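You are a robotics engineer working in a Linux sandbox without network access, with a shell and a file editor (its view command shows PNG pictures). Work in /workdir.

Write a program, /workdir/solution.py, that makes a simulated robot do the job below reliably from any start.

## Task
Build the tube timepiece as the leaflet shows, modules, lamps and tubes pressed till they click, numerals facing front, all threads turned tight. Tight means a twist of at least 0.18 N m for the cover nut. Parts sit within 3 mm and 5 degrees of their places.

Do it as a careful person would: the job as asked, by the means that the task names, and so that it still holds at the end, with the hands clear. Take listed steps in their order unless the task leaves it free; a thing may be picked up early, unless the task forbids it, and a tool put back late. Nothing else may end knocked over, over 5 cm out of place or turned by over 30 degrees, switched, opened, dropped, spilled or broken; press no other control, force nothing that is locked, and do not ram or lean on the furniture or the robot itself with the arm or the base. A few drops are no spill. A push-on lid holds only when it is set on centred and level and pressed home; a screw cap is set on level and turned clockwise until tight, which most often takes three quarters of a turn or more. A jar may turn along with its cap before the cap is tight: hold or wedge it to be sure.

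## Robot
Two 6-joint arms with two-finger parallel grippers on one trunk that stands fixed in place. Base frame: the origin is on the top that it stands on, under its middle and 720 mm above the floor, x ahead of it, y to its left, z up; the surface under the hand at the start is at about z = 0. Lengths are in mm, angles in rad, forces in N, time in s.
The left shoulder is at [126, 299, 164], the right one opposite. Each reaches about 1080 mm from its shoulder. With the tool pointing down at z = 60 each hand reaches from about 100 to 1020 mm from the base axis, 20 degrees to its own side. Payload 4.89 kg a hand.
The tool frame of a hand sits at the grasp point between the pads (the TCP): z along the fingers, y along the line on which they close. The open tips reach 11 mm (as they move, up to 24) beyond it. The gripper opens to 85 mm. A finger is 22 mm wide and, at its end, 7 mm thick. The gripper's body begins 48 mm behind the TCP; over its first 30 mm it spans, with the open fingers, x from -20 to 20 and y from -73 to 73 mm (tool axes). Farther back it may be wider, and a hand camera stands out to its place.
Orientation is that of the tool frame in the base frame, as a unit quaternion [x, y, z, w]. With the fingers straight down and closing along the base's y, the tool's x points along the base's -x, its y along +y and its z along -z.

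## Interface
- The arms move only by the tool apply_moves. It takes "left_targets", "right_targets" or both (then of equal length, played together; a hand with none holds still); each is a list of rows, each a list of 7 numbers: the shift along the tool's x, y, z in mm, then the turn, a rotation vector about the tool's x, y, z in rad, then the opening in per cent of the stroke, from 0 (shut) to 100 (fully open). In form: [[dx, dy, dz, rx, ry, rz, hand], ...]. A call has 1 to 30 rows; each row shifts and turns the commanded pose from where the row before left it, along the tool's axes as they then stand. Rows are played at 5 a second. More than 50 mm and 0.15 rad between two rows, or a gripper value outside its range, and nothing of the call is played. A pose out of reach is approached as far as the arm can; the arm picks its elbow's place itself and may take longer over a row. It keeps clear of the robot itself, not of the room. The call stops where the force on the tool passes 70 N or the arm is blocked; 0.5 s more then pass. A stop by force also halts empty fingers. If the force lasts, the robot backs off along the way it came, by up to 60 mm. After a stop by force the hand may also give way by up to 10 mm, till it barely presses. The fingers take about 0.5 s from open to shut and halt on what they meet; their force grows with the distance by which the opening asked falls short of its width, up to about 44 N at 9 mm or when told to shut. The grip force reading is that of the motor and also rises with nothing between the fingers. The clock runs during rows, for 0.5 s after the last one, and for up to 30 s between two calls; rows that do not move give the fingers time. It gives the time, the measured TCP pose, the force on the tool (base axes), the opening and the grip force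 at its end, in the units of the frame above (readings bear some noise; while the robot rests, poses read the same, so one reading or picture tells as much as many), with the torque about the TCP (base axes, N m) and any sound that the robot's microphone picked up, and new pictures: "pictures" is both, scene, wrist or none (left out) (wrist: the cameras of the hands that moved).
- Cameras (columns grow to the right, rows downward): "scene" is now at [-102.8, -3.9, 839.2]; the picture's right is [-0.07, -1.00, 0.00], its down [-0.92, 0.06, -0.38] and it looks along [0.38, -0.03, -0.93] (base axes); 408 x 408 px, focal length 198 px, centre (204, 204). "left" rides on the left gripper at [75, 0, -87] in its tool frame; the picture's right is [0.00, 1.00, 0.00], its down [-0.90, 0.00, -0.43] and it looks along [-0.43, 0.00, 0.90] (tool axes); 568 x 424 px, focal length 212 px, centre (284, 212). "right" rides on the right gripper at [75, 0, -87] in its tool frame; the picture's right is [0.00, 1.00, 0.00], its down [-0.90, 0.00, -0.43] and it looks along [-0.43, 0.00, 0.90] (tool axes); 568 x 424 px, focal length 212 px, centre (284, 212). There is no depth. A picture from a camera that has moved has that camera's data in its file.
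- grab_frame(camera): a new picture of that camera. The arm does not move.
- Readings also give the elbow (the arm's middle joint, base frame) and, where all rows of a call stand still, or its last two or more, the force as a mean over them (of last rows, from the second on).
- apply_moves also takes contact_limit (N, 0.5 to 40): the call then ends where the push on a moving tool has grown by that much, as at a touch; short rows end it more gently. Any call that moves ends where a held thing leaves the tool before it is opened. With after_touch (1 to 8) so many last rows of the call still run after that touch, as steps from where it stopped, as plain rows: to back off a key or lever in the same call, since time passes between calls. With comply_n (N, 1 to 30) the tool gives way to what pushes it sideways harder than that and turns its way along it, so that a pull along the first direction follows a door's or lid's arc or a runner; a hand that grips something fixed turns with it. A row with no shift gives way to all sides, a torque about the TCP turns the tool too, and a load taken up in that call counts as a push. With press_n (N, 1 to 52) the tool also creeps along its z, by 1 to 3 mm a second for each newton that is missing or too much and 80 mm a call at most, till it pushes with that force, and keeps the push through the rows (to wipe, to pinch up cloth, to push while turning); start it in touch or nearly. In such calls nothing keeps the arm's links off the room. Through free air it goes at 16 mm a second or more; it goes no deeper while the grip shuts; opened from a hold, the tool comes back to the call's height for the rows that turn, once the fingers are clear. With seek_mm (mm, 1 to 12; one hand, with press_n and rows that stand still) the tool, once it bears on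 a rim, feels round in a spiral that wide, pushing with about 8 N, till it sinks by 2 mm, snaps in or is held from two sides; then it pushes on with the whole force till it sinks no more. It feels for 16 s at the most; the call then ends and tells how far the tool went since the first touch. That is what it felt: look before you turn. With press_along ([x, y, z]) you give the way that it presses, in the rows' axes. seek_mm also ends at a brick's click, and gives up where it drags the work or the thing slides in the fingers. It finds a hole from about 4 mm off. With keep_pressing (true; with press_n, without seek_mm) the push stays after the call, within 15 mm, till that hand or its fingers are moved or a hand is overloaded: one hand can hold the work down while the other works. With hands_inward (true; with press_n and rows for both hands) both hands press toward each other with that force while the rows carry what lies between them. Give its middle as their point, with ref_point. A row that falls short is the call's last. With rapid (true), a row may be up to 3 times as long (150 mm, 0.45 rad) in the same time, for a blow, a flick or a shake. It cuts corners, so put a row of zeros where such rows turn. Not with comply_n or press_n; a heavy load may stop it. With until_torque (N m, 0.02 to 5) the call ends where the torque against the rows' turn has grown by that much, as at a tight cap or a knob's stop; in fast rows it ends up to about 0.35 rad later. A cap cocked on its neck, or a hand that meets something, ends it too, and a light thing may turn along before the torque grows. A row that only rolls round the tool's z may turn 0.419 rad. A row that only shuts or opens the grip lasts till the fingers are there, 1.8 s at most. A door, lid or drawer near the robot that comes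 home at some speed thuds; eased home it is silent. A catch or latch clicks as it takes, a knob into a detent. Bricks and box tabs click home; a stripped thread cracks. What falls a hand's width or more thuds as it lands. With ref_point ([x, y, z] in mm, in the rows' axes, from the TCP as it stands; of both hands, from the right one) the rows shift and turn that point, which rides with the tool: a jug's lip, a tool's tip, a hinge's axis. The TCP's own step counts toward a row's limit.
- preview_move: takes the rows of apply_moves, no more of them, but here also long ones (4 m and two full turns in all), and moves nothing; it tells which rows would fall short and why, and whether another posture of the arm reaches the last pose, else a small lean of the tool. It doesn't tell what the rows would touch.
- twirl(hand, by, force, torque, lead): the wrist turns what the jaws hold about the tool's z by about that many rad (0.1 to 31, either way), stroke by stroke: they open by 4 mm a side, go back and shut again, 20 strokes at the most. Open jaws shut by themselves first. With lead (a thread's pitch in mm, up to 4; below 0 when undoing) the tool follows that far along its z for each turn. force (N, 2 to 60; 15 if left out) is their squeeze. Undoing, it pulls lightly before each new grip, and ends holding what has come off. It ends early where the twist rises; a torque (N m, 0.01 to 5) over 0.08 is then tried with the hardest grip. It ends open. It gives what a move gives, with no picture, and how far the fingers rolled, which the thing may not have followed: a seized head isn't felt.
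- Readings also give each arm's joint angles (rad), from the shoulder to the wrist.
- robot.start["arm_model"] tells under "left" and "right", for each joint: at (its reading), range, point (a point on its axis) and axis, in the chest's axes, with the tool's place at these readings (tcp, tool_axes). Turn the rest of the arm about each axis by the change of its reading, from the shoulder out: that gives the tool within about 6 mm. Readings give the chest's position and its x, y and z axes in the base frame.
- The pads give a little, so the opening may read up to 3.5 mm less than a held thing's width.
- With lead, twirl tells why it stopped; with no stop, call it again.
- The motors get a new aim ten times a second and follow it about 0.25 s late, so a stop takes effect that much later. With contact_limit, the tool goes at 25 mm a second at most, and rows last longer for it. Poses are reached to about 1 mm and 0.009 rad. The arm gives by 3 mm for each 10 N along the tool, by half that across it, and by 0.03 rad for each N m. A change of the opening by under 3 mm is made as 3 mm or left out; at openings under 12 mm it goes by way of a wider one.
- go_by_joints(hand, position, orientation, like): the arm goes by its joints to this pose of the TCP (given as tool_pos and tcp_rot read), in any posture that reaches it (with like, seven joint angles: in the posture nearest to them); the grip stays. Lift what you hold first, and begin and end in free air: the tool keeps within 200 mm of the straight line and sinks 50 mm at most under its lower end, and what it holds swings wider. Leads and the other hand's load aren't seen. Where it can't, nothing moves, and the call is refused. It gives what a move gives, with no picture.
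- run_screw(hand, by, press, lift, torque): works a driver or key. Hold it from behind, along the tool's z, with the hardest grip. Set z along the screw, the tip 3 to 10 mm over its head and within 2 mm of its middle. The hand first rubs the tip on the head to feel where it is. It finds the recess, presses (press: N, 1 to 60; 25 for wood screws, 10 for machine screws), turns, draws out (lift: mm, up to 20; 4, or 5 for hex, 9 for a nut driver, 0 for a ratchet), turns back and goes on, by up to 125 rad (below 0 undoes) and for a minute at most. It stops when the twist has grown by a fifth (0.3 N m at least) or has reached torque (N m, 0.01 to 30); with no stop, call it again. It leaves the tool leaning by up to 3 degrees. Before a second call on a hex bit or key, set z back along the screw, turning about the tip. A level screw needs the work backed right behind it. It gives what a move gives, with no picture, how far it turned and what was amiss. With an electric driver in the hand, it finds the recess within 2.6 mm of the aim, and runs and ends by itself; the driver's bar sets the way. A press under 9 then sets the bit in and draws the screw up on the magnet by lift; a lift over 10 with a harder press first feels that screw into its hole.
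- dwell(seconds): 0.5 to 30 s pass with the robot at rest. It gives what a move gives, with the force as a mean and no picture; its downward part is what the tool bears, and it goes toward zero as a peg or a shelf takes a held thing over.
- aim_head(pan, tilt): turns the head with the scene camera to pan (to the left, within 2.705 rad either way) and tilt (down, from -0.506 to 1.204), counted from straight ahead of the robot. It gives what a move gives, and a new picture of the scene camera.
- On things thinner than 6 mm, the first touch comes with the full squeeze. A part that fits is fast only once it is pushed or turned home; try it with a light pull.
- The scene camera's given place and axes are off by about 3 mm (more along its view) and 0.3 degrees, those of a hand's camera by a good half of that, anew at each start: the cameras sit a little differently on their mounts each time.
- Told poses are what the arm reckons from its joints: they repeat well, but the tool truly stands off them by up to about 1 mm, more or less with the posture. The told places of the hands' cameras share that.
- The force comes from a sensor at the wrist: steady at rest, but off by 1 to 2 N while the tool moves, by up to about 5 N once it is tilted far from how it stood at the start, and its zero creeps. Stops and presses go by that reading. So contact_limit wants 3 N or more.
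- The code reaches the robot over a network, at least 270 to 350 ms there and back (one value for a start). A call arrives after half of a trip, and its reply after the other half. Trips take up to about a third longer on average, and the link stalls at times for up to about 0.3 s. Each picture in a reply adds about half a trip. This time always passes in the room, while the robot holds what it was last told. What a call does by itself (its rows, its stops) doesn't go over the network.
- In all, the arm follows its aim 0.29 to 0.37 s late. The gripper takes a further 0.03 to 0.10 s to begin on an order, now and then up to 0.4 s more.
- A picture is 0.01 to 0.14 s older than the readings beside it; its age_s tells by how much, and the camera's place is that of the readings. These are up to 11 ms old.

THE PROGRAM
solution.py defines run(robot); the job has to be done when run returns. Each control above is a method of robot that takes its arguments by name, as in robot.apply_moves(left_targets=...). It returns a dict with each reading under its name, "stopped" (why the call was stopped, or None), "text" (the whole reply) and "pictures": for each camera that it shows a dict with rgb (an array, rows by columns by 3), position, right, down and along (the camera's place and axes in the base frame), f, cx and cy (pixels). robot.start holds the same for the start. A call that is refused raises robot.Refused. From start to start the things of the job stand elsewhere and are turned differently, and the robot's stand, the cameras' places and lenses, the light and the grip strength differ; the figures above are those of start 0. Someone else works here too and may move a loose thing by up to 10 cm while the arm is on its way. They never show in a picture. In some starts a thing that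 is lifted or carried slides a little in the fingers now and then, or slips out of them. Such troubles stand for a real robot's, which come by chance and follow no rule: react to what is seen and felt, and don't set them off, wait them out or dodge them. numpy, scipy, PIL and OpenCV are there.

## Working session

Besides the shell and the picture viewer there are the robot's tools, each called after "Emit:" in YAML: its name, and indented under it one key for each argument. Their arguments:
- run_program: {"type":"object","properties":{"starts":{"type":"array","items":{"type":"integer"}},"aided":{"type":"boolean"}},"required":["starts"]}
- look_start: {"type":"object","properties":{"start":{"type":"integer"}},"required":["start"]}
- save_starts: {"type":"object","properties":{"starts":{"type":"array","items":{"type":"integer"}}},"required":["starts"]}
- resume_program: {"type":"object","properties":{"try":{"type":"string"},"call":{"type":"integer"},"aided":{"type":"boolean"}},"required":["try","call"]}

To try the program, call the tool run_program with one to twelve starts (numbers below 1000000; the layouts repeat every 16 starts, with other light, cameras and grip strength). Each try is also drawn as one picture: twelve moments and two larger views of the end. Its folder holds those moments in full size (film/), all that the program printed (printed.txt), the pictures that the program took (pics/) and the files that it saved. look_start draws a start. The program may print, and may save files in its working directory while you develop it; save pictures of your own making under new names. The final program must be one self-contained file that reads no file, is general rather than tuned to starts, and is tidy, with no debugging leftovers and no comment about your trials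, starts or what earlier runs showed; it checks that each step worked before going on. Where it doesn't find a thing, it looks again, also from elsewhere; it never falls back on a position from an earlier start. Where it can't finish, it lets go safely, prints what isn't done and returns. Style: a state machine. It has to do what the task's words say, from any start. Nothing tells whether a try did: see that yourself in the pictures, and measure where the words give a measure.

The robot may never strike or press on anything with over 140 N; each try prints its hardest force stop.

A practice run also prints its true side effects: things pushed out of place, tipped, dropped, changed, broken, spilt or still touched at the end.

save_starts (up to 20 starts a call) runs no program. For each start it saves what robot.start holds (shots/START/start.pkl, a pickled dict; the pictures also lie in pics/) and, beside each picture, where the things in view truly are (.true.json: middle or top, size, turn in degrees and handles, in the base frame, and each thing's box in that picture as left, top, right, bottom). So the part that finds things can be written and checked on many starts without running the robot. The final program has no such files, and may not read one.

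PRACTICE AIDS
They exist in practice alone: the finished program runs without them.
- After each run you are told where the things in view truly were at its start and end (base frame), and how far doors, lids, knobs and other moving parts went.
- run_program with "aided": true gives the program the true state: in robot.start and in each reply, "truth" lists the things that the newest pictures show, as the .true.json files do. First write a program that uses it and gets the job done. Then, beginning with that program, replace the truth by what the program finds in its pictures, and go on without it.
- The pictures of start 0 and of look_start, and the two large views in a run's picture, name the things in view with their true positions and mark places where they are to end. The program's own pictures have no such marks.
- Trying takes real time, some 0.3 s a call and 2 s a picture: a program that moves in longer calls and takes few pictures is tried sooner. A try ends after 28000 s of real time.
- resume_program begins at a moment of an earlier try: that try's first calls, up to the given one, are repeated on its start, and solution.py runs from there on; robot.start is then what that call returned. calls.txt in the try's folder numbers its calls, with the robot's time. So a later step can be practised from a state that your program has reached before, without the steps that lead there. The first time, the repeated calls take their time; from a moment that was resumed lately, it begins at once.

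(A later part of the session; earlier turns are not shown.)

```bash
cd /workdir && cat src/b_arm.py src/c_space.py src/h_grasp.py
```

```text
# ---------------------------------------------------------------- the arms' geometry

SHOULDER = np.array([60.0, -420.0, 164.0])
CAMERA = np.array([75.0, 0.0, -87.0])
MIRROR = {'right': np.diag([1.0, 1, 1, 1]), 'left': np.diag([1.0, -1, 1, 1])}
JOINT_LOW = np.array([-2.9, -1.55, 0.25, -1.05, 0.3, -3.0])
JOINT_HIGH = np.array([2.9, 1.85, 2.76, 4.6, 2.84, 3.0])
PARKED = np.array([1.57, 0.0, 0.6, 3.5, 1.57, 0.0])
LINKS = {'foot': (75, 2), 'column': (60, 3), 'shoulder': (60, 3), 'upper': (50, 10), 'elbow': (55, 3),
         'fore': (38, 11), 'wrist1': (40, 4), 'wrist2': (40, 4), 'gripper': (40, 6), 'knuckles': (23, 5),
         'pads': (11, 3), 'camera': (20, 2)}
LINK_OF = np.repeat(np.arange(len(LINKS)), [count for _, count in LINKS.values()])
RADII = np.array([radius for radius, _ in LINKS.values()], float)[LINK_OF]
ALONG = np.concatenate([np.linspace(0, 1, count) for _, count in LINKS.values()])[:, None]
MAY_MEET = np.array([5, 5, 5, 6, 8, 8, 99, 99, 99, 99, 99, 99])[LINK_OF][:, None] <= LINK_OF
MAST = np.vstack([[[0, 0, 0, 45], [0, 0, 40, 45], [-110, 0, 840, 70]],
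                  np.linspace([-50, 0, 90, 20], [-130, 0, 800, 20], 24)])


def forward(hand, q):
    """The tool's pose, and spheres that fill the arm, at the six joint angles q."""
    ahead = np.array([np.cos(q[0]), np.sin(q[0]), 0])
    side = np.array([-ahead[1], ahead[0], 0])
    pitch = q[1] + q[2] - q[3] + np.pi / 2
    upper, fore, wrist, level = (np.sin(a) * ahead + np.cos(a) * Z
                                 for a in (q[1], q[1] + q[2], pitch, pitch + np.pi / 2))
    shoulder = SHOULDER + 138 * side
    elbow = shoulder + 425 * upper - 131 * side
    first = elbow + 392 * fore
    second = first + 127 * side
    third = second + 100 * wrist
    z = level * np.sin(q[4]) + side * np.cos(q[4])
    x = (side * np.sin(q[4]) - level * np.cos(q[4])) * np.sin(q[5]) - wrist * np.cos(q[5])
    y = (side * np.sin(q[4]) - level * np.cos(q[4])) * np.cos(q[5]) + wrist * np.sin(q[5])
    tcp = third + 242 * z
    ends = np.array([
        (SHOULDER - 164 * Z, SHOULDER - 100 * Z), (SHOULDER - 100 * Z, SHOULDER + 20 * Z),
        (shoulder - 100 * side, shoulder + 20 * side), (shoulder, shoulder + 400 * upper),
        (elbow + 20 * side, elbow + 140 * side), (elbow, first), (first - 20 * side, second),
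        (second - 20 * wrist, third), (third - 20 * z, tcp - 85 * z),
        (tcp - 50 * (z + y), tcp - 50 * (z - y)), (tcp + 10 * z - 18 * y, tcp + 10 * z + 18 * y),
        (tcp + 80 * x - 100 * z - 10 * y, tcp + 80 * x - 100 * z + 10 * y)])[LINK_OF]
    mirror = MIRROR[hand]
    spheres = (ends[:, 0] + ALONG * (ends[:, 1] - ends[:, 0])) @ mirror[:3, :3]
    return mirror @ pose(tcp, np.column_stack([x, y, z])) @ mirror, spheres


def joints_for(hand, tool):
    """The joint angles of the elbow-up posture for this tool pose, or None if it is out of range."""
    tool = MIRROR[hand] @ tool @ MIRROR[hand]
    x, z = tool[:3, 0], tool[:3, 2]
    third = tool[:3, 3] - 242 * z - SHOULDER
    radius = np.hypot(third[0], third[1])
    if radius < 150:
        return None
    heading = wrap(np.arctan2(third[1], third[0]) - np.arcsin(134 / radius), 2 * np.pi)
    ahead = np.array([np.cos(heading), np.sin(heading), 0])
    side = np.array([-ahead[1], ahead[0], 0])
    swing = np.arccos(np.clip(z @ side, -1, 1))
    pitch = np.arctan2(z @ ahead, z[2]) - np.pi / 2
    wrist = np.sin(pitch) * ahead + np.cos(pitch) * Z
    level = np.cos(pitch) * ahead - np.sin(pitch) * Z
    first = third - 100 * wrist
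    cosine = ((first @ ahead) ** 2 + first[2] ** 2 - 425 ** 2 - 392 ** 2) / (2 * 425 * 392)
    if abs(cosine) > 1:
        return None
    bend = np.arccos(cosine)
    lift = np.arctan2(first @ ahead, first[2]) - np.arctan2(392 * np.sin(bend), 425 + 392 * cosine)
    roll = np.arctan2(x @ (side * np.sin(swing) - level * np.cos(swing)), -x @ wrist)
    q = np.array([heading, lift, bend, (lift + bend + np.pi / 2 - pitch + 1.3) % (2 * np.pi) - 1.3, swing, roll])
    return q if np.all((q >= JOINT_LOW) & (q <= JOINT_HIGH)) else None


def gaps(a, b):
    return np.sqrt(np.maximum((a * a).sum(1)[:, None] + (b * b).sum(1) - 2 * a @ b.T, 0))


def self_clearance(spheres, others):
    """How much room an arm has beyond what the robot keeps from itself."""
    return min((gaps(spheres, spheres) - RADII[:, None] - RADII)[MAY_MEET].min() - 30,
               (gaps(spheres, others) - RADII[:, None] - RADII).min() - 35,
               (gaps(spheres, MAST[:, :3]) - RADII[:, None] - MAST[:, 3]).min() - 20)


def tip_reach(opening):
    """How far the fingertips stand beyond the tool's origin at this opening."""
    return np.sqrt(57.5 ** 2 - (opening / 2 - 5.5) ** 2) - 33


def lattice(*axes):
    return np.stack(np.meshgrid(*axes, indexing='ij'), axis=-1).reshape(-1, len(axes)).astype(float)


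FINGER = np.vstack([lattice((-11, -4, 4, 11), (0, 7.5), (0, -7, -14)),
                    lattice((-11, -4, 4, 11), (0, 7, 14), (-20, -29, -38)),
                    lattice((-19, -10, 0, 10, 19), (0, 10, 20, 31), (-46, -58))])


def finger_points(opening):
    finger = FINGER + (0, opening / 2, tip_reach(opening))
    return np.vstack([finger, finger * (1, -1, 1)])


# ---------------------------------------------------------------- the bench and what stands on it

@dataclass
class Solid:
    """A box or, with a radius, a cylinder. Bores are round holes through it: place along x and radius."""
    frame: np.ndarray
    half: tuple
    radius: float = 0.0
    colour: str = 'any'
    bores: tuple = ()
    edged: bool = True

    def moved(self, frame):
        return replace(self, frame=frame @ self.frame)

    def points(self):
        spans = [np.linspace(-h, h, max(2, int(h / 6) + 2)) for h in self.half]
        points = lattice(*spans)
        if self.radius:
            points[:, :2] *= self.radius / np.maximum(np.hypot(*points[:, :2].T), self.radius)[:, None]
        return carry(self.frame, points)

    def corners(self):
        return carry(self.frame, (DRUM if self.radius else CUBE) * self.half)


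CUBE = lattice((1, -1), (1, -1), (1, -1))
DRUM = np.array([(np.cos(angle), np.sin(angle), z) for z in (1, -1) for angle in np.arange(16) * np.pi / 8])


def block(x, y, length, width, bottom, top, colour='any', **more):
    return Solid(pose((x, y, (bottom + top) / 2)), (length / 2, width / 2, (top - bottom) / 2), 0, colour, **more)


def cylinder(x, y, radius, bottom, top, colour='any', **more):
    return Solid(pose((x, y, (bottom + top) / 2)), (radius, radius, (top - bottom) / 2), radius, colour, **more)


class Clutter:
    """Distances from points to a set of solids."""

    def __init__(self, solids, hollow=False):
        solids = list(solids) or [block(0, 0, 1, 1, -100, -99)]
        frames = np.array([inverse(solid.frame) for solid in solids])
        self.axes, self.offsets = frames[:, :3, :3].transpose(0, 2, 1), frames[:, None, :3, 3]
        self.radii = np.array([solid.radius for solid in solids])[:, None]
        self.half = np.array([solid.half for solid in solids])[:, None]
        self.bores = [(index, *bore) for index, solid in enumerate(solids) for bore in solid.bores] if hollow else []

    def distances(self, points):
        local = points @ self.axes + self.offsets
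        beyond = np.abs(local) - self.half
        x, y = beyond[..., 0] + self.radii, beyond[..., 1] + self.radii
        side = np.hypot(np.maximum(x, 0), np.maximum(y, 0)) + np.minimum(np.maximum(x, y), 0) - self.radii
        for index, place, radius in self.bores:
            side[index] = np.maximum(side[index], radius - np.hypot(local[index, :, 0] - place, local[index, :, 1]))
        z = beyond[..., 2]
        return (np.hypot(np.maximum(side, 0), np.maximum(z, 0)) + np.minimum(np.maximum(side, z), 0)).min(0)


MAT_DEPTH, MAT_LENGTH = 218, 900


@dataclass
class Bench:
    """The bench, told by the far and left edges of the kit's mat. Leaflets stand behind the mat."""
    far: float
    left: float

    def clearance(self, points, radii):
        x, y, z = (points + np.outer(radii, (1, 1, -1))).T
        lean = 5 + 0.5 * np.maximum(points[:, 2] - radii / 4, 0)
        beside_leaflet = np.abs(points[:, 1] - self.left + 520) > 170 - radii
        behind = np.maximum(self.far + np.where(beside_leaflet, np.minimum(lean, 40), lean) - x, z - 275)
        over_neighbour = np.minimum(np.minimum(z - 230, self.far - 50 - x), self.left + 230 - y)
        return min(behind.min(), np.maximum(self.left + 135 - y, over_neighbour).min())

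    def holds(self, points, margin=0):
        """Which points lie over the part of the bench that belongs to this kit."""
        x, y = points[..., 0], points[..., 1]
        return ((x > -40 - margin) & (x < self.far + 15 + margin)
                & (y > self.left - MAT_LENGTH - 130 - margin) & (y < self.left + 120 + margin))

    def on_mat(self, points):
        return ((np.abs(points[..., 0] - self.far + MAT_DEPTH / 2) < MAT_DEPTH / 2)
                & (np.abs(points[..., 1] - self.left + MAT_LENGTH / 2) < MAT_LENGTH / 2))


class Planner:
    """Tells whether a pose is free for one arm and finds ways between poses."""
    LOW_LINKS = LINK_OF >= list(LINKS).index('wrist1')
    BULK = LOW_LINKS & (LINK_OF != list(LINKS).index('pads'))

    def __init__(self, hand, other_joints, bench, solids, floor=0.0):
        self.hand, self.bench, self.clutter, self.floor = hand, bench, Clutter(solids), floor
        self.others = forward(HANDS[hand == 'right'], other_joints)[1]

    def room(self, tool, opening, load=None):
        """The arm's room from the robot itself, and the hand's room from everything else."""
        q = joints_for(self.hand, tool)
        if q is None:
            return -99.0, -99.0
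        spheres = forward(self.hand, q)[1]
        own = self_clearance(spheres, self.others)
        if own < -20:
            return own, -99.0
        points = carry(tool, finger_points(opening) if load is None else np.vstack([finger_points(opening), load]))
        radii = np.concatenate([RADII[self.BULK] + 8, np.zeros(len(points))])
        near = np.vstack([spheres[self.BULK], points])
        things = (np.minimum(self.clutter.distances(near), near[:, 2] - self.floor) - radii).min()
        walls = min(self.bench.clearance(spheres, RADII), self.bench.clearance(points, np.zeros(len(points))))
        return own, min(things, walls)

    def sees(self, tool, target):
        """Whether the line from the hand's camera to the target is clear of the robot and of tall things."""
        ray = np.linspace(target, carry(tool, CAMERA), 30)[1:]
        spheres = forward(self.hand, joints_for(self.hand, tool))[1]
        behind = LINK_OF < list(LINKS).index('wrist1')
        robot = np.vstack([np.column_stack([spheres, RADII])[behind], np.column_stack([self.others, RADII]), MAST])
        return (gaps(ray, robot[:, :3]) - robot[:, 3]).min() > 14 and self.clutter.distances(ray[3:]).min() > 4

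    def sweep(self, start, goal):
        """Poses along the straight way through joint space; near the bench at evenly changing height."""
        first, last = joints_for(self.hand, start), joints_for(self.hand, goal)
        count = max(2, int(distance(start, goal) / 46), int(angle_between(start, goal) / 8))
        while True:
            path = [forward(self.hand, q)[0] for q in np.linspace(first, last, count)]
            if max(start[2, 3], goal[2, 3]) < 400:
                for tool, height in zip(path, np.linspace(start[2, 3], goal[2, 3], count)):
                    tool[2, 3] = height
            if all(distance(a, b) < 46 and angle_between(a, b) < 8 for a, b in zip(path, path[1:])):
                return path
            count += 1 + count // 8

    def route(self, start, goal, opening, load=None):
        """A free path of poses from start to goal, as low and as direct as may be, or None."""
        ends = [(end, self.room(end, opening, load)) for end in (start, goal)]

        def free(tool):
            wanted = np.min([np.add(room, -1 + max(distance(tool, end) - 25, 0) / 3) for end, room in ends], axis=0)
            return np.all(np.array(self.room(tool, opening, load)) >= np.clip(wanted, (-15, -20), (12, 14)))

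        def leg(a, b):
            if not (free(a) and free(b)):
                return None
            path = self.sweep(a, b)
            halves = [straight(p, q, 23)[0] for p, q in zip(path, path[1:])]
            if not all(free(tool) for tool in path[::4] + path + halves):
                return None
            jumps = np.diff([joints_for(self.hand, tool) for tool in path], axis=0)
            return [*path[1:], b] if np.abs(jumps).max() < 0.45 else None

        def raised(tool, height):
            return shifted(tool, max(height - tool[2, 3], 0) * Z)

        for height in (0, 110, 135, 160, 200):
            stops = [start, raised(start, height), raised(goal, height), goal]
            legs = [leg(a, b) for a, b in zip(stops, stops[1:]) if not np.allclose(a, b)]
            if all(legs):
                return sum(legs, [])
        return self.explore(start, goal, leg, [raised(end, 170) for end in (start, goal)])

    def escape(self, start, opening, load=None):
        """The shortest straight way from a cramped pose to a free one on which the room never shrinks."""
        if min(self.room(start, opening, load)) < 0:
            for step in sorted(lattice(range(-320, 81, 40), range(-320, 321, 40), (40, 80, 120)), key=np.linalg.norm):
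                if min(self.room(shifted(start, step), opening, load)) > 15:
                    path = straight(start, shifted(start, step), 25)
                    rooms = [min(*self.room(tool, opening, load), 15) for tool in [start, *path]]
                    if np.all(rooms > np.maximum.accumulate(rooms) - 3):
                        return path
        return []

    def explore(self, start, goal, leg, stops):
        """Grows ways from both ends through ever more distant stops until two of them meet."""
        first, last = joints_for(self.hand, start), joints_for(self.hand, goal)
        if first is None or last is None:
            return None
        chance, sides = np.random.default_rng(0), ([[start]], [[goal]])
        for spread in np.linspace(0.2, 1.2, 250):
            q = first + chance.random() * (last - first) + spread * chance.normal(size=6) * (1, .6, .7, .5, .3, .5)
            stop = stops.pop() if stops else forward(self.hand, np.clip(q, JOINT_LOW + 0.1, JOINT_HIGH - 0.1))[0]
            ways = []
            for side in sides:
                near = sorted(side, key=lambda way: 10 * len(way) + distance(way[-1], stop))[:4]
                ways.append(next((way + path for way in near if (path := leg(way[-1], stop))), None))
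                if ways[-1]:
                    side.append(ways[-1])
            if all(ways):
                return ways[0][1:] + ways[1][-2::-1]
        return None


# ---------------------------------------------------------------- choosing how to take a part

TILTS = (0, 6, -6, 12, -12, 20, -20, 28, -28, 36, -36, 45, -45, 55, -55, 65, -65)
BITES = lattice(np.arange(2, 12.1, 0.5), np.arange(-8, 8.1))
HOVER, RELEASE, SWEEP, STROKE = 55.0, 9.0, 24, 15


@dataclass
class Grasp:
    """A way to take a part and to set it down: held is the part's pose in the tool's frame."""
    hand: str
    pinch: Pinch
    opening: float
    held: np.ndarray
    seat: np.ndarray
    cost: float


def spun(frame, degrees):
    """A pose turned about the upright through its origin."""
    return pose(frame[:3, 3], (turn(Z, degrees) @ frame)[:3, :3])


def way_out(tool):
    """The direction nearest to upward in which the open fingers slide off a part."""
    way = Z - tool[2, 1] * tool[:3, 1]
    return way / np.linalg.norm(way)


def holds(thing):
    """The ways in which the fingers can close on a thing as it lies: cost, pinch and its pose in the tool's frame."""
    ground = carry(thing.frame, thing.kind.corners)[:, 2].min() if lean_of(thing.frame) > 5 else -99
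    for pinch, flip, tilt in itertools.product(thing.kind.pinches, (90, 270), TILTS):
        local = pose(pinch.point) @ turn(Z, pinch.azimuth + flip) @ DOWN @ turn(Y, tilt)
        tool = thing.frame @ local
        lean = lean_of(tool @ DOWN)
        if abs(tool[2, 1]) > (0.1 if thing.kind.period == 0 else 0.3) or lean > 50:
            continue
        depth, side = BITES.T
        quality = np.minimum(depth, 11 - np.abs(side)) + 0.05 * (depth - np.abs(side))
        for frame, floor in ((local, pinch.floor), (tool, ground + 1.3)):
            dip = 11 * abs(frame[2, 0]) + (pinch.width / 2 + 12) * abs(frame[2, 1])
            quality[frame[2, 3] + depth * frame[2, 2] + side * frame[2, 0] - dip < floor - 0.11] = 0
        best = np.argmax(quality)
        if quality[best] >= 2:
            local = local @ pose((side[best], 0, depth[best] - tip_reach(pinch.width)))
            yield pinch.cost + lean + abs(tilt) + 10 * max(3.5 - quality[best], 0), pinch, inverse(local)


def shortage(planner, tools, opening, wanted):
    """The cost of lacking room at these poses; infinite where one of them is not free."""
    cost = 0
    for tool, least in zip(tools, wanted):
        own, things = planner.room(tool, opening)
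        if own < 0 or things < least:
            return np.inf
        cost = max(cost, 1.5 * max(14 - own, 0) + 5 * max(least + 3 - things, 0) * (least > 1))
    return cost


def picking_cost(planner, tool, pinch):
    """The cost of coming down on a part and the opening to do it with."""
    tools = [shifted(tool, height * way_out(tool)) for height in (0, 5, 14, 30, HOVER)]
    return min((shortage(planner, tools, pinch.width + spare, (0.6, 2, 2.5, 3, 5)) + cost, pinch.width + spare)
               for spare, cost in ((13, 0), (8, 8)))


def stroke(planner, tool, opening, limit=300):
    """How far the tool can turn clockwise from here."""
    return next((angle - STROKE for angle in range(STROKE, limit + 1, STROKE)
                 if min(planner.room(spun(tool, -angle), opening)) < 1.5
                 or joints_for(planner.hand, spun(tool, -angle))[5] * joints_for(planner.hand, tool)[5] < 0
                 and abs(joints_for(planner.hand, spun(tool, -angle))[5]) > 2.7), limit)


def setting_cost(planner, kind, tool, pinch, plinth):
    """The cost of setting a part down with the tool at this pose: on the plinth if one is given."""
    opening = pinch.width + RELEASE
    tools = [shifted(tool, height * Z) for height in (0, 10, 30, HOVER)]
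    if plinth is None:
        return shortage(planner, tools, opening, (0.5, 3, 5, 5))
    if kind is TUBE:
        tools += [spun(tool, SWEEP), spun(tool, -SWEEP)]
    cost = shortage(planner, tools, opening, (0.5, 1.5, 3, 5, 0, 0))
    if kind is NUT and cost < np.inf:
        angle = stroke(planner, tool, opening)
        cost += 6000 / angle if angle >= 90 else np.inf
    return cost + np.linalg.norm((carry(tool, CAMERA) - plinth[:3, 3])[:2]) / 20


def best_grasp(planners, thing, seats, plinth, active, shunned=lambda grasp: False):
    """The cheapest way to bring a thing to one of the seats, or None."""
    best, settings = None, {}
    for cost, pinch, held in sorted(holds(thing), key=lambda hold: hold[0]):
        if best and cost >= best.cost - 12:
            break
        for hand, planner in planners.items():
            pick_cost, opening = picking_cost(planner, thing.frame @ inverse(held), pinch)
            if pick_cost == np.inf:
                continue
            for seat in seats:
                tool = seat @ inverse(held)
                if thing.kind is NUT and plinth is not None and lean_of(tool @ DOWN) > 1:
                    continue
                key = (hand, *(np.round(tool[:3].ravel(), 2) + 0))
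                if key not in settings:
                    settings[key] = setting_cost(planner, thing.kind, tool, pinch, plinth)
                grasp = Grasp(hand, pinch, opening, held, seat, cost + pick_cost + settings[key] + 6 * (hand != active))
                if grasp.cost < (best.cost if best else np.inf) and not shunned(grasp):
                    best = grasp
    return best


def turned_seats(kind, seat, keyed=True):
    """A seat at each of the turns at which a part may sit in it."""
    period = 360 if kind is TUBE and keyed else kind.period or 15
    return [spun(seat, angle) for angle in range(0, 360, period if keyed else 30)]
```

```bash
cd /workdir && cat src/e_see.py src/g_find.py
```

```text
# ---------------------------------------------------------------- measuring with pictures

@dataclass
class Paint:
    """A colour as bands of hue, saturation and brightness, and the way it differs from its surroundings."""
    hue: tuple = (-999, 999)
    saturation: tuple = (-1, 9)
    brightness: tuple = (-9, 9)
    tint: tuple = (0, 0, 0)


LIGHTER, DARKER = (0.3, 0.5, 0.2), (-0.3, -0.5, -0.2)
PAINTS = {
    'any': Paint(),
    'white': Paint(saturation=(-1, 0.11), brightness=(-0.55, 9), tint=LIGHTER),
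    'grey': Paint(saturation=(-1, 0.115), brightness=(-1.25, -0.2)),
    'metal': Paint(saturation=(-1, 0.13), brightness=(-1.4, 9)),
    'dark': Paint(saturation=(-1, 0.3), brightness=(-9, -1.15)),
    'black': Paint(brightness=(-9, -1.0), tint=DARKER),
    'red': Paint((-16, 25), (0.3, 9), tint=(0.7, -0.7, -0.5)),
    'purple': Paint((48, 88), (0.28, 9), tint=(0.3, -1.1, 0.6)),
    'blue': Paint((104, 142), (0.38, 9), tint=(-0.9, -0.2, 0.8)),
    'green': Paint((-172, -135), (0.35, 9), tint=(-0.9, 0.9, -0.2)),
    'orange': Paint((-50, -18), (0.26, 9), (-1.1, 9), (0.9, -0.2, -0.8)),
    'brass': Paint((-92, -54), (0.24, 9), tint=(0.7, 0.3, -1.1)),
    'wood': Paint((-70, 15), (0.08, 0.6)),
    'cream': Paint((-100, -55), (0.1, 0.25), (-0.6, 9), (1.0, 0.5, -1.2))}
MAT_TONE, BENCH_TONE = np.array([-0.12, 0.12, -0.3]), np.array([-0.01, -0.01, 0.13])


def tones(image):
    """Red against green, blue against green, and brightness, all as logarithms."""
    red, green, blue = np.moveaxis(np.log(image + 6), -1, 0)
    return np.stack([red - green, blue - green, (red + green + blue) / 3], axis=-1)


def within(values, band, softness):
    return np.clip(np.minimum(values - band[0], band[1] - values) / softness + 0.5, 0, 1)


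def camera_pose(picture):
    left, _, right = np.linalg.svd(np.column_stack([picture['right'], picture['down'], picture['along']]))
    return pose(picture['position'], left @ right)


def outline(points, tangents, outward, colour):
    """Edge samples, one to a row: place, direction, the way out, and how the inside differs in colour."""
    return np.hstack(np.broadcast_arrays(points, tangents, outward, np.array(PAINTS[colour].tint, float)))


def moved_edges(edges, frame):
    return np.hstack([carry(frame, edges[:, :3]), edges[:, 3:6] @ frame[:3, :3].T,
                      edges[:, 6:9] @ frame[:3, :3].T, edges[:, 9:]])


def segment(start, end, outward, colour):
    start, end = np.array(start, float), np.array(end, float)
    length = np.linalg.norm(end - start)
    count = int(length / (1.2 + length / 120))
    shares = (np.arange(count)[:, None] + 1) / (count + 1)
    return outline(start + shares * (end - start), (end - start) / length, outward, colour)


def circle(x, y, z, radius, colour, middle=0.0, span=180.0):
    count = int(np.radians(2 * span) * radius / 1.2)
    angles = np.radians(middle + span * (2 * np.arange(count) + 1 - count) / max(count, 1))
    out = np.column_stack([np.cos(angles), np.sin(angles), 0 * angles])
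    return outline((x, y, z) + radius * out, np.cross(Z, out), out, colour)


def silhouette(solid, eye):
    """The edges along which a solid stands out against what is behind it."""
    eye, half, edges = carry(inverse(solid.frame), eye), np.array(solid.half), [np.zeros((0, 12))]
    if solid.radius:
        bearing = np.degrees(np.arctan2(eye[1], eye[0]))
        span = np.degrees(np.arccos(min(solid.radius / (np.hypot(*eye[:2]) + 1e-9), 1)))
        for z in (half[2], -half[2]):
            arc = (bearing + 180, 180 - span) if eye[2] * np.sign(z) > half[2] else (bearing, span)
            edges.append(circle(0, 0, z, solid.radius, solid.colour, *arc))
        for angle in np.radians([bearing + span, bearing - span] if span else []):
            out = np.array([np.cos(angle), np.sin(angle), 0])
            edges.append(segment(solid.radius * out - half * Z, solid.radius * out + half * Z, out, solid.colour))
    else:
        for (a, b, along), (i, j) in itertools.product([(X, Y, Z), (Y, Z, X), (Z, X, Y)], lattice((1, -1), (1, -1))):
            if (eye @ a * i > half @ a) != (eye @ b * j > half @ b):
                middle, out = half * (i * a + j * b), i * a + j * b
                edges.append(segment(middle - half * along, middle + half * along, out, solid.colour))
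    return moved_edges(np.vstack(edges), solid.frame)


def fill(image, pixels, value):
    hull = cv2.convexHull(np.round(16 * np.clip(pixels, -3e4, 3e4)).astype(np.int32))
    cv2.fillConvexPoly(image, hull, value, shift=4)


def hand_solids(gap):
    """The gripper in the tool's frame, a little too large, for telling what it hides."""
    tip, solids = tip_reach(gap), [block(0, 0, 42, 110, -110, -58)]
    for side in (1, -1):
        for length, width, bottom, top in ((23, 8, tip - 14, tip + 0.5), (23, 15, tip - 39, tip - 10),
                                           (32, 30, -70, tip - 40)):
            solids.append(block(0, side * (gap + width - 0.6) / 2, length, width, bottom, top))
    return solids


def rod(start, end, radius):
    axis = (end - start) / np.linalg.norm(end - start)
    frame = pose((start + end) / 2, Rotation.align_vectors([axis], [Z])[0].as_matrix())
    return Solid(frame, (radius, radius, np.linalg.norm(end - start) / 2 + radius), radius)


def robot_solids(joints, looking=None):
    """The mast and both arms, but for the hand whose camera is looking."""
    solids = [cylinder(0, 0, 48, 0, 60), block(-30, 0, 160, 60, 60, 100), rod(MAST[3, :3], MAST[-6, :3], 32)]
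    for hand in HANDS:
        spheres = forward(hand, joints[hand])[1]
        solids.append(cylinder(*spheres[0, :2], 77, 0, 50))
        for link in range(1, list(LINKS).index('gripper') if hand == looking else len(LINKS)):
            solids.append(rod(*spheres[LINK_OF == link][[0, -1]], RADII[LINK_OF == link][0] + 6))
    return solids


class View:
    """A picture with the pose of its camera and the parts of the robot that stand in its way."""

    def __init__(self, picture, frame, blockers=(), zoom=1.0):
        self.image = cv2.GaussianBlur(picture['rgb'].astype(np.float32), (0, 0), 0.55)
        self.focal, self.centre = zoom * picture['f'], np.array([picture['cx'], picture['cy']]) - 0.5
        self.frame, self.blockers = frame, list(blockers)
        self.clear = ~self.covered(self.blockers)
        self.tones, self.paints = tones(cv2.GaussianBlur(self.image, (0, 0), 0.5)), {}

    @property
    def eye(self):
        return self.frame[:3, 3]

    def pixels(self, in_camera):
        return self.centre + self.focal * in_camera[..., :2] / np.maximum(in_camera[..., 2:], 1e-3)

    def project(self, points):
        return self.pixels(carry(inverse(self.frame), points))

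    def ground(self, pixels, height):
        """Where the rays through these pixels meet a level plane."""
        flat = (np.asarray(pixels, float) - self.centre) / self.focal
        rays = np.concatenate([flat, np.ones_like(flat[..., :1])], axis=-1) @ self.frame[:3, :3].T
        return self.eye + rays * (height - self.eye[2]) / np.minimum(rays[..., 2:], -1e-3)

    def inside(self, pixels, margin=3):
        size = np.array(self.image.shape[1::-1]) - 1
        return np.all((pixels > margin) & (pixels < size - margin), axis=-1)

    def scale(self, point):
        """Pixels to the millimetre at this point."""
        return self.focal / max(carry(inverse(self.frame), point)[2], 20)

    def sample(self, pixels):
        where = np.moveaxis(pixels[..., ::-1], -1, 0)
        return np.stack([ndimage.map_coordinates(self.image[..., channel], where, order=1, mode='nearest')
                         for channel in range(3)], axis=-1)

    def look_up(self, layer, points):
        """The values of a layer over the picture at these points, and zero outside of the picture."""
        where = np.moveaxis(self.project(points)[..., ::-1], -1, 0)
        return ndimage.map_coordinates(layer.astype(np.float32), where, order=1)

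    def covered(self, solids, margin=0):
        """The pixels that these solids cover."""
        mask = np.zeros(self.image.shape[:2], np.uint8)
        for solid in solids:
            points = carry(inverse(self.frame), solid.corners())
            if points[:, 2].min() < 5:
                points = carry(inverse(self.frame), solid.points())
            if np.any(points[:, 2] > 5):
                fill(mask, self.pixels(points[points[:, 2] > 5]), 1)
        return cv2.dilate(mask, np.ones((2 * margin + 1,) * 2, np.uint8)) > 0

    def balance(self, bench, solids):
        """Takes out the cast and brightness of the picture by the bare mat and bench in it."""
        pixels = np.argwhere((self.clear & ~self.covered(solids, 2))[::5, ::5])[:, ::-1] * 5
        points = self.ground(pixels, 0)
        off = self.tones[pixels[:, 1], pixels[:, 0]] - np.where(bench.on_mat(points)[:, None], MAT_TONE, BENCH_TONE)
        bare = bench.holds(points, -25)
        self.tones = self.tones - np.median(off[bare] if bare.sum() > 30 else off, axis=0).astype(np.float32)

    def paint(self, colour):
        """How well each pixel agrees with a colour, from 0 to 1."""
        if colour not in self.paints:
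            paint, (red, blue, brightness) = PAINTS[colour], np.moveaxis(self.tones, -1, 0)
            saturation = np.hypot(red, blue)
            self.paints[colour] = np.minimum.reduce([
                within(np.degrees(np.arctan2(blue, red)), paint.hue, 10), within(brightness, paint.brightness, 0.25),
                within(saturation, paint.saturation, 0.01 + 0.25 * saturation), self.clear]).astype(np.float32)
        return self.paints[colour]

    def shows(self, points, solids=(), margin=0.6):
        """Which points are in the picture with nothing in the way."""
        seen = self.inside(self.project(points))
        clutter, rays = Clutter([*self.blockers, *solids], hollow=True), self.eye - points
        lengths = np.linalg.norm(rays, axis=1)
        travelled = np.full(len(points), 2.5)
        for _ in range(45):
            open_ = np.flatnonzero(seen & (travelled < lengths - 25))
            if not len(open_):
                break
            room = clutter.distances(points[open_] + rays[open_] * (travelled / lengths)[open_, None])
            seen[open_] = room > np.minimum(margin, 0.1 * travelled[open_] - 0.3)
            travelled[open_] += np.maximum(room, 1.2)
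        return seen

    def across(self, edges, relative):
        """The edges' pixels and their outward normals in the picture."""
        points = carry(relative, edges[:, :3])
        pixels = self.pixels(points)
        along = self.pixels(points + 0.1 * edges[:, 3:6] @ relative[:3, :3].T) - pixels
        out = self.pixels(points + 0.1 * edges[:, 6:9] @ relative[:3, :3].T) - pixels
        normals = along[:, ::-1] * (1, -1) / (np.linalg.norm(along, axis=1, keepdims=True) + 1e-9)
        return pixels, normals * np.where((normals * out).sum(1, keepdims=True) < 0, -1, 1)

    def contrast(self, pixels, normals, tints):
        """How strongly the picture steps across each row of edge samples, in the way that its tint asks."""
        inner, outer = self.sample(pixels - 0.6 * normals), self.sample(pixels + 0.6 * normals)
        step = (inner - outer) / ((inner + outer).mean((-1, -2), keepdims=True) / 2 + 25)
        return np.where(np.any(tints != 0, axis=-1), (step * tints).sum(-1), np.sqrt((step ** 2).mean(-1)))

    def match(self, edges, relative, reach):
        """Looks across each edge sample for the step in the picture: its pixel, normal and weight."""
        pixels, normals = self.across(edges, relative)
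        offsets = np.arange(-reach - 0.25, reach + 0.3, 0.25)
        response = self.contrast(pixels[:, None] + offsets[:, None] * normals[:, None], normals[:, None],
                                 edges[:, None, 9:])
        middle, before, after = response[:, 1:-1], response[:, :-2], response[:, 2:]
        peaks = np.where((middle >= before) & (middle > after), middle, 0)
        best = np.argmax(np.minimum(peaks, 0.25 + 0.1 * peaks) * np.exp(-0.5 * (offsets[1:-1] / reach) ** 2), axis=1)
        rows = np.arange(len(edges))
        low, top, high = before[rows, best], middle[rows, best], after[rows, best]
        shift = offsets[best + 1] + np.clip(0.125 * (low - high) / np.minimum(low - 2 * top + high, -1e-6), -0.2, 0.2)
        return pixels + shift[:, None] * normals, normals, np.clip((peaks[rows, best] - 0.025) / 0.08, 0, 1)


def nudge(params):
    """A small motion from three shifts in mm and three turns in degrees."""
    return pose(params[:3], Rotation.from_rotvec(np.radians(params[3:6])).as_matrix())


def register(sights, spreads, reaches=(3.0, 2.0, 1.25)):
    """Fits parameters so that edges fall on the steps in the pictures.

    A sight is a view, its edges and a function from the parameters to the edges' frame as the camera
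    has it. Spreads say how far each parameter may be expected to stray from zero. Returns the
    parameters, the share of edges that were found in place and how far each parameter is in doubt.
    """
    spreads = np.array(spreads, float)
    params, free = np.zeros(len(spreads)), np.flatnonzero(spreads)
    prior = np.diag(spreads[free] ** -2.0)
    for reach in reaches:
        matches = [view.match(edges, relative(params), reach) for view, edges, relative in sights]
        strengths = np.concatenate([strength for _, _, strength in matches])

        def misses(trial):
            return np.concatenate([((view.pixels(carry(relative(trial), edges[:, :3])) - found) * normals).sum(1)
                                   for (view, edges, relative), (found, normals, _) in zip(sights, matches)])

        for tolerance in (reach / 2, reach / 3, reach / 4):
            miss = misses(params)
            slopes = np.column_stack([(misses(params + 0.01 * np.eye(len(params))[i]) - miss) / 0.01 for i in free])
            weights = strengths / (1 + (miss / tolerance) ** 2) / 0.6 ** 2
            normal = slopes.T @ (slopes * weights[:, None]) + prior
            params[free] -= np.linalg.solve(normal, slopes.T @ (weights * miss) + prior @ params[free])
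    doubt = np.zeros(len(spreads))
    doubt[free] = np.sqrt(np.diag(np.linalg.inv(normal)))
    return params, float(np.mean((np.abs(misses(params)) < 0.7) & (strengths > 0.25))), doubt


# ---------------------------------------------------------------- finding things in pictures

def find_mat(views):
    """The bench, from where the blue mat lies in pictures of the scene camera, or None."""
    step = 4
    xs, ys = np.arange(60, 620, step), np.arange(-SHOULDER[1] - 20 - MAT_LENGTH, 1300, step)
    points, evidence = lattice(xs, ys, [0]), 0
    for view in views:
        seen = view.look_up(view.clear, points) > 0.99
        blueness = view.look_up(view.tones[..., 1] - view.tones[..., 0], points)
        bare = np.median(blueness[seen & (points[:, 0] < 200) & (np.abs(points[:, 1]) < 500)])
        evidence = evidence + seen * (2 * within(blueness - bare, (0.12, 0.42), 0.06) - 1)
    evidence = np.clip(evidence, -1, 1).reshape(len(xs), len(ys)).astype(np.float32)
    mat = np.ones((MAT_DEPTH // step, MAT_LENGTH // step), np.float32)
    _, best, _, (column, row) = cv2.minMaxLoc(cv2.matchTemplate(evidence, mat, cv2.TM_CCORR))
    return Bench(float(xs[row] + MAT_DEPTH), float(ys[column] + MAT_LENGTH)) if best > 0.1 * mat.size else None


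def visible_edges(view, kind, frame, others=()):
    edges = kind.edges(carry(inverse(frame), view.eye))
    return edges[view.shows(carry(frame, edges[:, :3]), [*kind.at(frame), *others])]


def fit(views, kind, frame, spreads, others=(), reaches=(3.0, 2.0, 1.25), pivot=None):
    """Refines a thing's pose from its edges, and tells what share of them was found in place.

    Spreads are along and about the pivot's axes; the pivot is upright in the thing's middle unless given.
    """
    pivot = pose(carry(frame, kind.middle)) if pivot is None else pivot
    local = inverse(pivot) @ frame
    sights = [(view, visible_edges(view, kind, frame, others),
               lambda params, base=inverse(view.frame) @ pivot: base @ nudge(params) @ local) for view in views]
    if sum(len(edges) for _, edges, _ in sights) < 12:
        return frame, 0.0
    params, share, _ = register([sight for sight in sights if len(sight[1])], spreads, reaches)
    return pivot @ nudge(params) @ local, share


class Search:
    """Looks for things by their colours in one view, leaving aside what the known things explain."""

    def __init__(self, view, bench, known):
        self.view, self.bench, self.known = view, bench, known
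        solids, self.explained = solids_of(known), np.zeros(view.clear.shape, np.float32)
        for colour in {solid.colour for solid in solids} - {'any', 'metal'}:
            near = view.covered([solid for solid in solids if solid.colour == colour], 3)
            self.explained = np.maximum(self.explained, near * (view.paint(colour) > 0.1))
        self.layers = {}

    def layer(self, colour, corner, size):
        """A window of the evidence for a colour: 1 for it, 0 against it, a half where the picture does not tell."""
        if colour not in self.layers:
            layer = np.where(self.view.clear, self.view.paint(colour) * (1 - self.explained / 2), 0.5)
            self.layers[colour] = layer.astype(np.float32)
        move = np.float32([[1, 0, -corner[0]], [0, 1, -corner[1]]])
        return cv2.warpAffine(self.layers[colour], move, tuple(size), flags=cv2.INTER_NEAREST, borderValue=0.5)

    def sketch(self, kind, frame, margin):
        """The thing drawn into a window of the picture: the window's corner and a mask for each colour."""
        relative, side = inverse(self.view.frame) @ frame, np.sign(carry(inverse(frame), self.view.eye)[2])
        pixels = np.clip(self.view.pixels(carry(relative, kind.corners)), -60, np.add(self.view.clear.shape[::-1], 60))
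        corner = pixels.min(0).astype(int) - margin
        labels = np.zeros((pixels.max(0).astype(int) + margin + 1 - corner)[::-1], np.uint8)
        colours = list(dict.fromkeys(solid.colour for solid in kind.solids))
        for solid in sorted(kind.solids, key=lambda solid: side * solid.frame[2, 3]):
            fill(labels, self.view.pixels(carry(relative, solid.corners())) - corner, 1 + colours.index(solid.colour))
            for x, radius in solid.bores:
                fill(labels, self.view.pixels(carry(relative, DRUM[:16] * (radius, radius, 2) + (x, 0, 2))) - corner, 0)
        return corner, {colour: labels == 1 + index for index, colour in enumerate(colours)}

    def compare(self, kind, frame, reach):
        """Shifts a pose by up to reach mm to where its colours agree best. Returns the agreement and the pose."""
        middle = carry(frame, kind.middle)
        scale = self.view.scale(middle)
        reach, total = int(reach * scale) + 1, 0
        corner, masks = self.sketch(kind, frame, 0)
        for colour in masks.keys() - {'any'}:
            layer = self.layer(colour, corner - reach, np.add(masks[colour].shape[::-1], 2 * reach))
            gain = 2 * layer - 1 if colour == kind.key else layer - max(layer.mean(), 0.3)
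            total = total + cv2.matchTemplate(gain, masks[colour].astype(np.float32), cv2.TM_CCORR)
        _, best, _, shift = cv2.minMaxLoc(total)
        moved = self.view.ground(self.view.project(middle) + shift - reach, middle[2])
        return best / scale ** 2, shifted(frame, moved - middle)

    def overlap(self, kind, frame):
        """How fully the key colour fills its place and keeps to it, from 0 to 1."""
        rim = int(5 * self.view.scale(carry(frame, kind.middle))) + 2
        corner, masks = self.sketch(kind, frame, rim)
        key = masks[kind.key]
        layer = self.layer(kind.key, corner, key.shape[::-1])
        outside = ndimage.distance_transform_edt(~np.any(list(masks.values()), axis=0))
        told = layer != 0.5
        spill = layer[told & (outside > 1.5) & (outside <= rim)].sum()
        return layer[told & key].sum() / (max((told & key).sum(), 0.6 * key.sum()) + spill + 1e-6)

    def spots(self, kind):
        """Pixels in the middle of patches of the key colour that are about as large as they should be."""
        evidence = self.view.paint(kind.key) * (1 - self.explained)
        labels, count = ndimage.label(cv2.dilate(evidence, np.ones((5, 5), np.uint8)) > 0.5)
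        indices = np.arange(1, count + 1)
        for area, (row, column) in zip(ndimage.sum(evidence, labels, indices),
                                       ndimage.center_of_mass(evidence, labels, indices)):
            point = self.view.ground((column, row), 12)
            if self.bench.holds(point) and 10 < area / self.view.scale(point) ** 2 < 6 * kind.radius ** 2:
                yield np.array([column, row])

    def guesses(self, kind, pixel):
        """For each way in which a thing could rest with its key colour at this pixel, the pose that suits best."""
        grounds = [(None, 0.0, kind.tips)] + [(None, SUNK, (0,))] * (kind in SLOTS)
        grounds += [(thing, thing.frame[2, 3] + TOPS[thing.kind], kind.tips) for thing in self.known if thing.kind in TOPS]
        for thing, height, tips in grounds:
            for tip in tips:
                lying = shifted(kind.lying(tip), height * Z)
                place = self.view.ground(pixel, carry(lying, kind.keynote)[2])
                if thing and np.any(np.abs(carry(inverse(thing.frame), place)[:2]) > thing.kind.corners.max(0)[:2]):
                    continue
                frames = [turn(Z, yaw) @ lying for yaw in range(0, 1 if kind.period == 0 and tip % 180 == 0 else 360, 15)]
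                yield max((self.compare(kind, shifted(frame, place - carry(frame, kind.keynote)), kind.radius / 3)
                           for frame in frames), key=lambda result: result[0])


def find_slab(searches, kind, bench, level=0.0):
    """The likeliest place of a large, flat thing in several views, with its overlap for a merit."""
    step, top = 3, next(solid for solid in kind.solids if solid.colour == kind.key)
    height = top.frame[2, 3] + top.half[2] + level
    xs, ys = np.arange(-60, bench.far + 30, step), np.arange(bench.left - MAT_LENGTH - 150, bench.left + 140, step)
    points, sums, counts = lattice(xs, ys, [height]), 0, 0.1
    for search in searches:
        weight = search.view.look_up(search.view.clear, points) * bench.holds(points, 10)
        sums = sums + weight * (search.view.look_up(search.view.paint(kind.key) * (1 - search.explained), points) - 0.3)
        counts = counts + weight
    evidence, best = (sums / counts).reshape(len(xs), len(ys)).astype(np.float32), []
    span = np.arange(-50, 51) * step
    for yaw in range(0, 180, 3):
        beyond = (np.abs(carry(turn(Z, -yaw), lattice(span, span, [0]))) - top.half)[:, :2].max(1)
        kernel = np.select([beyond < 0, beyond < 12], [1, -1]).reshape(len(span), -1).astype(np.float32)
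        _, value, _, (column, row) = cv2.minMaxLoc(cv2.filter2D(evidence, -1, kernel, borderType=cv2.BORDER_CONSTANT))
        best.append((value, xs[row], ys[column], yaw))
    _, x, y, yaw = max(best)
    frames = [upright(x, y, level, yaw + flip) for flip in range(0, kind.period, 180)]
    frame = max(frames, key=lambda frame: sum(search.compare(kind, frame, 4)[0] for search in searches))
    return Thing(kind, frame, max(search.overlap(kind, frame) for search in searches))


LEVEL, SURE, TALLEST = (3, 3, 0.7, 0, 0, 1), 0.45, 75.0


def home_in(views, kind, frame, spreads, others=(), pivot=None):
    """Fits a pose in a wide and then in a narrow stage."""
    frame, _ = fit(views, kind, frame, spreads, others, (8, 6, 4), pivot)
    return fit(views, kind, frame, spreads, others, pivot=pivot)


def find_plinth(view, bench, frame, others=()):
    """The plinth's pose in a view: near the given pose if it fits there, else wherever its colours show."""
    found, share = home_in([view], PLINTH, frame, LEVEL, others)
    if share < 0.5:
        rough = find_slab([Search(view, bench, [])], PLINTH, bench).frame
        found, share = max([(found, share), home_in([view], PLINTH, rough, LEVEL, others)], key=lambda fit: fit[1])
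    if share < 0.3:
        raise Trouble('the plinth does not show')
    return found


def sight_of(view, thing, solids):
    """How much a view has to say about a thing: little if it is far off, nothing if it is hidden."""
    points = carry(thing.frame, thing.kind.middle + (thing.kind.corners - thing.kind.middle) / 2)
    seen = view.shows(points[points[:, 2] >= np.median(points[:, 2])], solids).mean()
    return min(view.scale(thing.middle), 1.3) ** 2 * max(2 * seen - 1, 0)


def judge(searches, kind, frame, solids, free=False):
    """Refines a rough pose in the views that show it best, and gives it a merit by its colours and edges."""
    weights = np.array([sight_of(search.view, Thing(kind, frame), solids) for search in searches])
    chosen = [index for index in np.argsort(-weights)[:3] if weights[index] > 0.2 * weights.max()]
    if not chosen:
        return Thing(kind, frame)
    standing = kind.period == 0 and abs(frame[2, 2]) > 0.99
    spreads = (3, 3, 2 * free, 8 * free, 8 * free, 0 if standing else 8)
    frame, share = home_in([searches[index].view for index in chosen], kind, frame, spreads, solids)
    overlap = np.average([searches[index].overlap(kind, frame) for index in chosen], weights=weights[chosen])
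    return Thing(kind, frame, (overlap + share) / 2)


def find_parts(views, bench, known, kind, near=None, within_mm=np.inf):
    """The parts of a kind that the views show besides the known things, the surest first."""
    searches, solids, found, tried = [Search(view, bench, known) for view in views], solids_of(known), [], []
    spots = [(search, pixel, search.view.ground(pixel, kind.keynote[2])) for search in searches
             for pixel in search.spots(kind)]
    for search, pixel, place in sorted(spots, key=lambda spot: -spot[0].view.scale(spot[2])):
        if near is not None and np.linalg.norm((place - near)[:2]) > within_mm:
            continue
        if any(np.linalg.norm(search.view.project(thing.middle) - pixel) < kind.radius * search.view.scale(place)
               for thing in found) or sum(np.linalg.norm(place - other) < 12 for other in tried) > 1:
            continue
        tried.append(place)
        guesses = sorted(search.guesses(kind, pixel), key=lambda guess: -guess[0])
        things = [judge(searches, kind, frame, solids) for value, frame in guesses[:5] if value > 0.4 * guesses[0][0]]
        best = max(things, key=lambda thing: thing.merit + 0.06 * (lean_of(thing.frame) < 1), default=None)
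        if DEBUG and things: print('     ',kind.name,place.round(),' '.join('%.2f(z%.0f t%.0f y%.0f)'%(t.merit,t.frame[2,3],lean_of(t.frame),yaw_of(t.frame)) for t in things))
        if best and best.merit > SURE and all(np.linalg.norm(best.middle - thing.middle) > 10 for thing in found):
            found.append(best)
    return sorted(found, key=lambda thing: -thing.merit)


def read_mark(view, frame, solids):
    """A tube's pose turned so that its white mark is at its front, or None if the view does not show the mark."""
    angles = np.arange(0, 360, 3)
    out = np.column_stack([np.sin(np.radians(angles)), -np.cos(np.radians(angles)), 0 * angles])
    ring = carry(frame, 9.6 * out + 11 * Z)
    rays = view.eye - ring
    facing = (out @ frame[:3, :3].T * rays).sum(1) / np.linalg.norm(rays, axis=1)
    seen = (facing > 0.15) & (facing > 0.4 * facing.max()) & view.shows(ring, solids)
    light = np.mean([view.look_up(view.tones[..., 2], ring + rise * frame[:3, 2]) for rise in (-0.7, 0.7)], axis=0)
    light = ndimage.uniform_filter1d(light, 5, mode='wrap')
    peak = np.where(seen, light - np.maximum(np.roll(light, 8), np.roll(light, -8)), 0)
    if DEBUG: print('      mark %.2f at %d'%(peak.max(),yaw_of(frame)+angles[peak.argmax()]))
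    return frame @ turn(Z, angles[peak.argmax()]) if peak.max() > 0.45 else None
DEBUG=True
```

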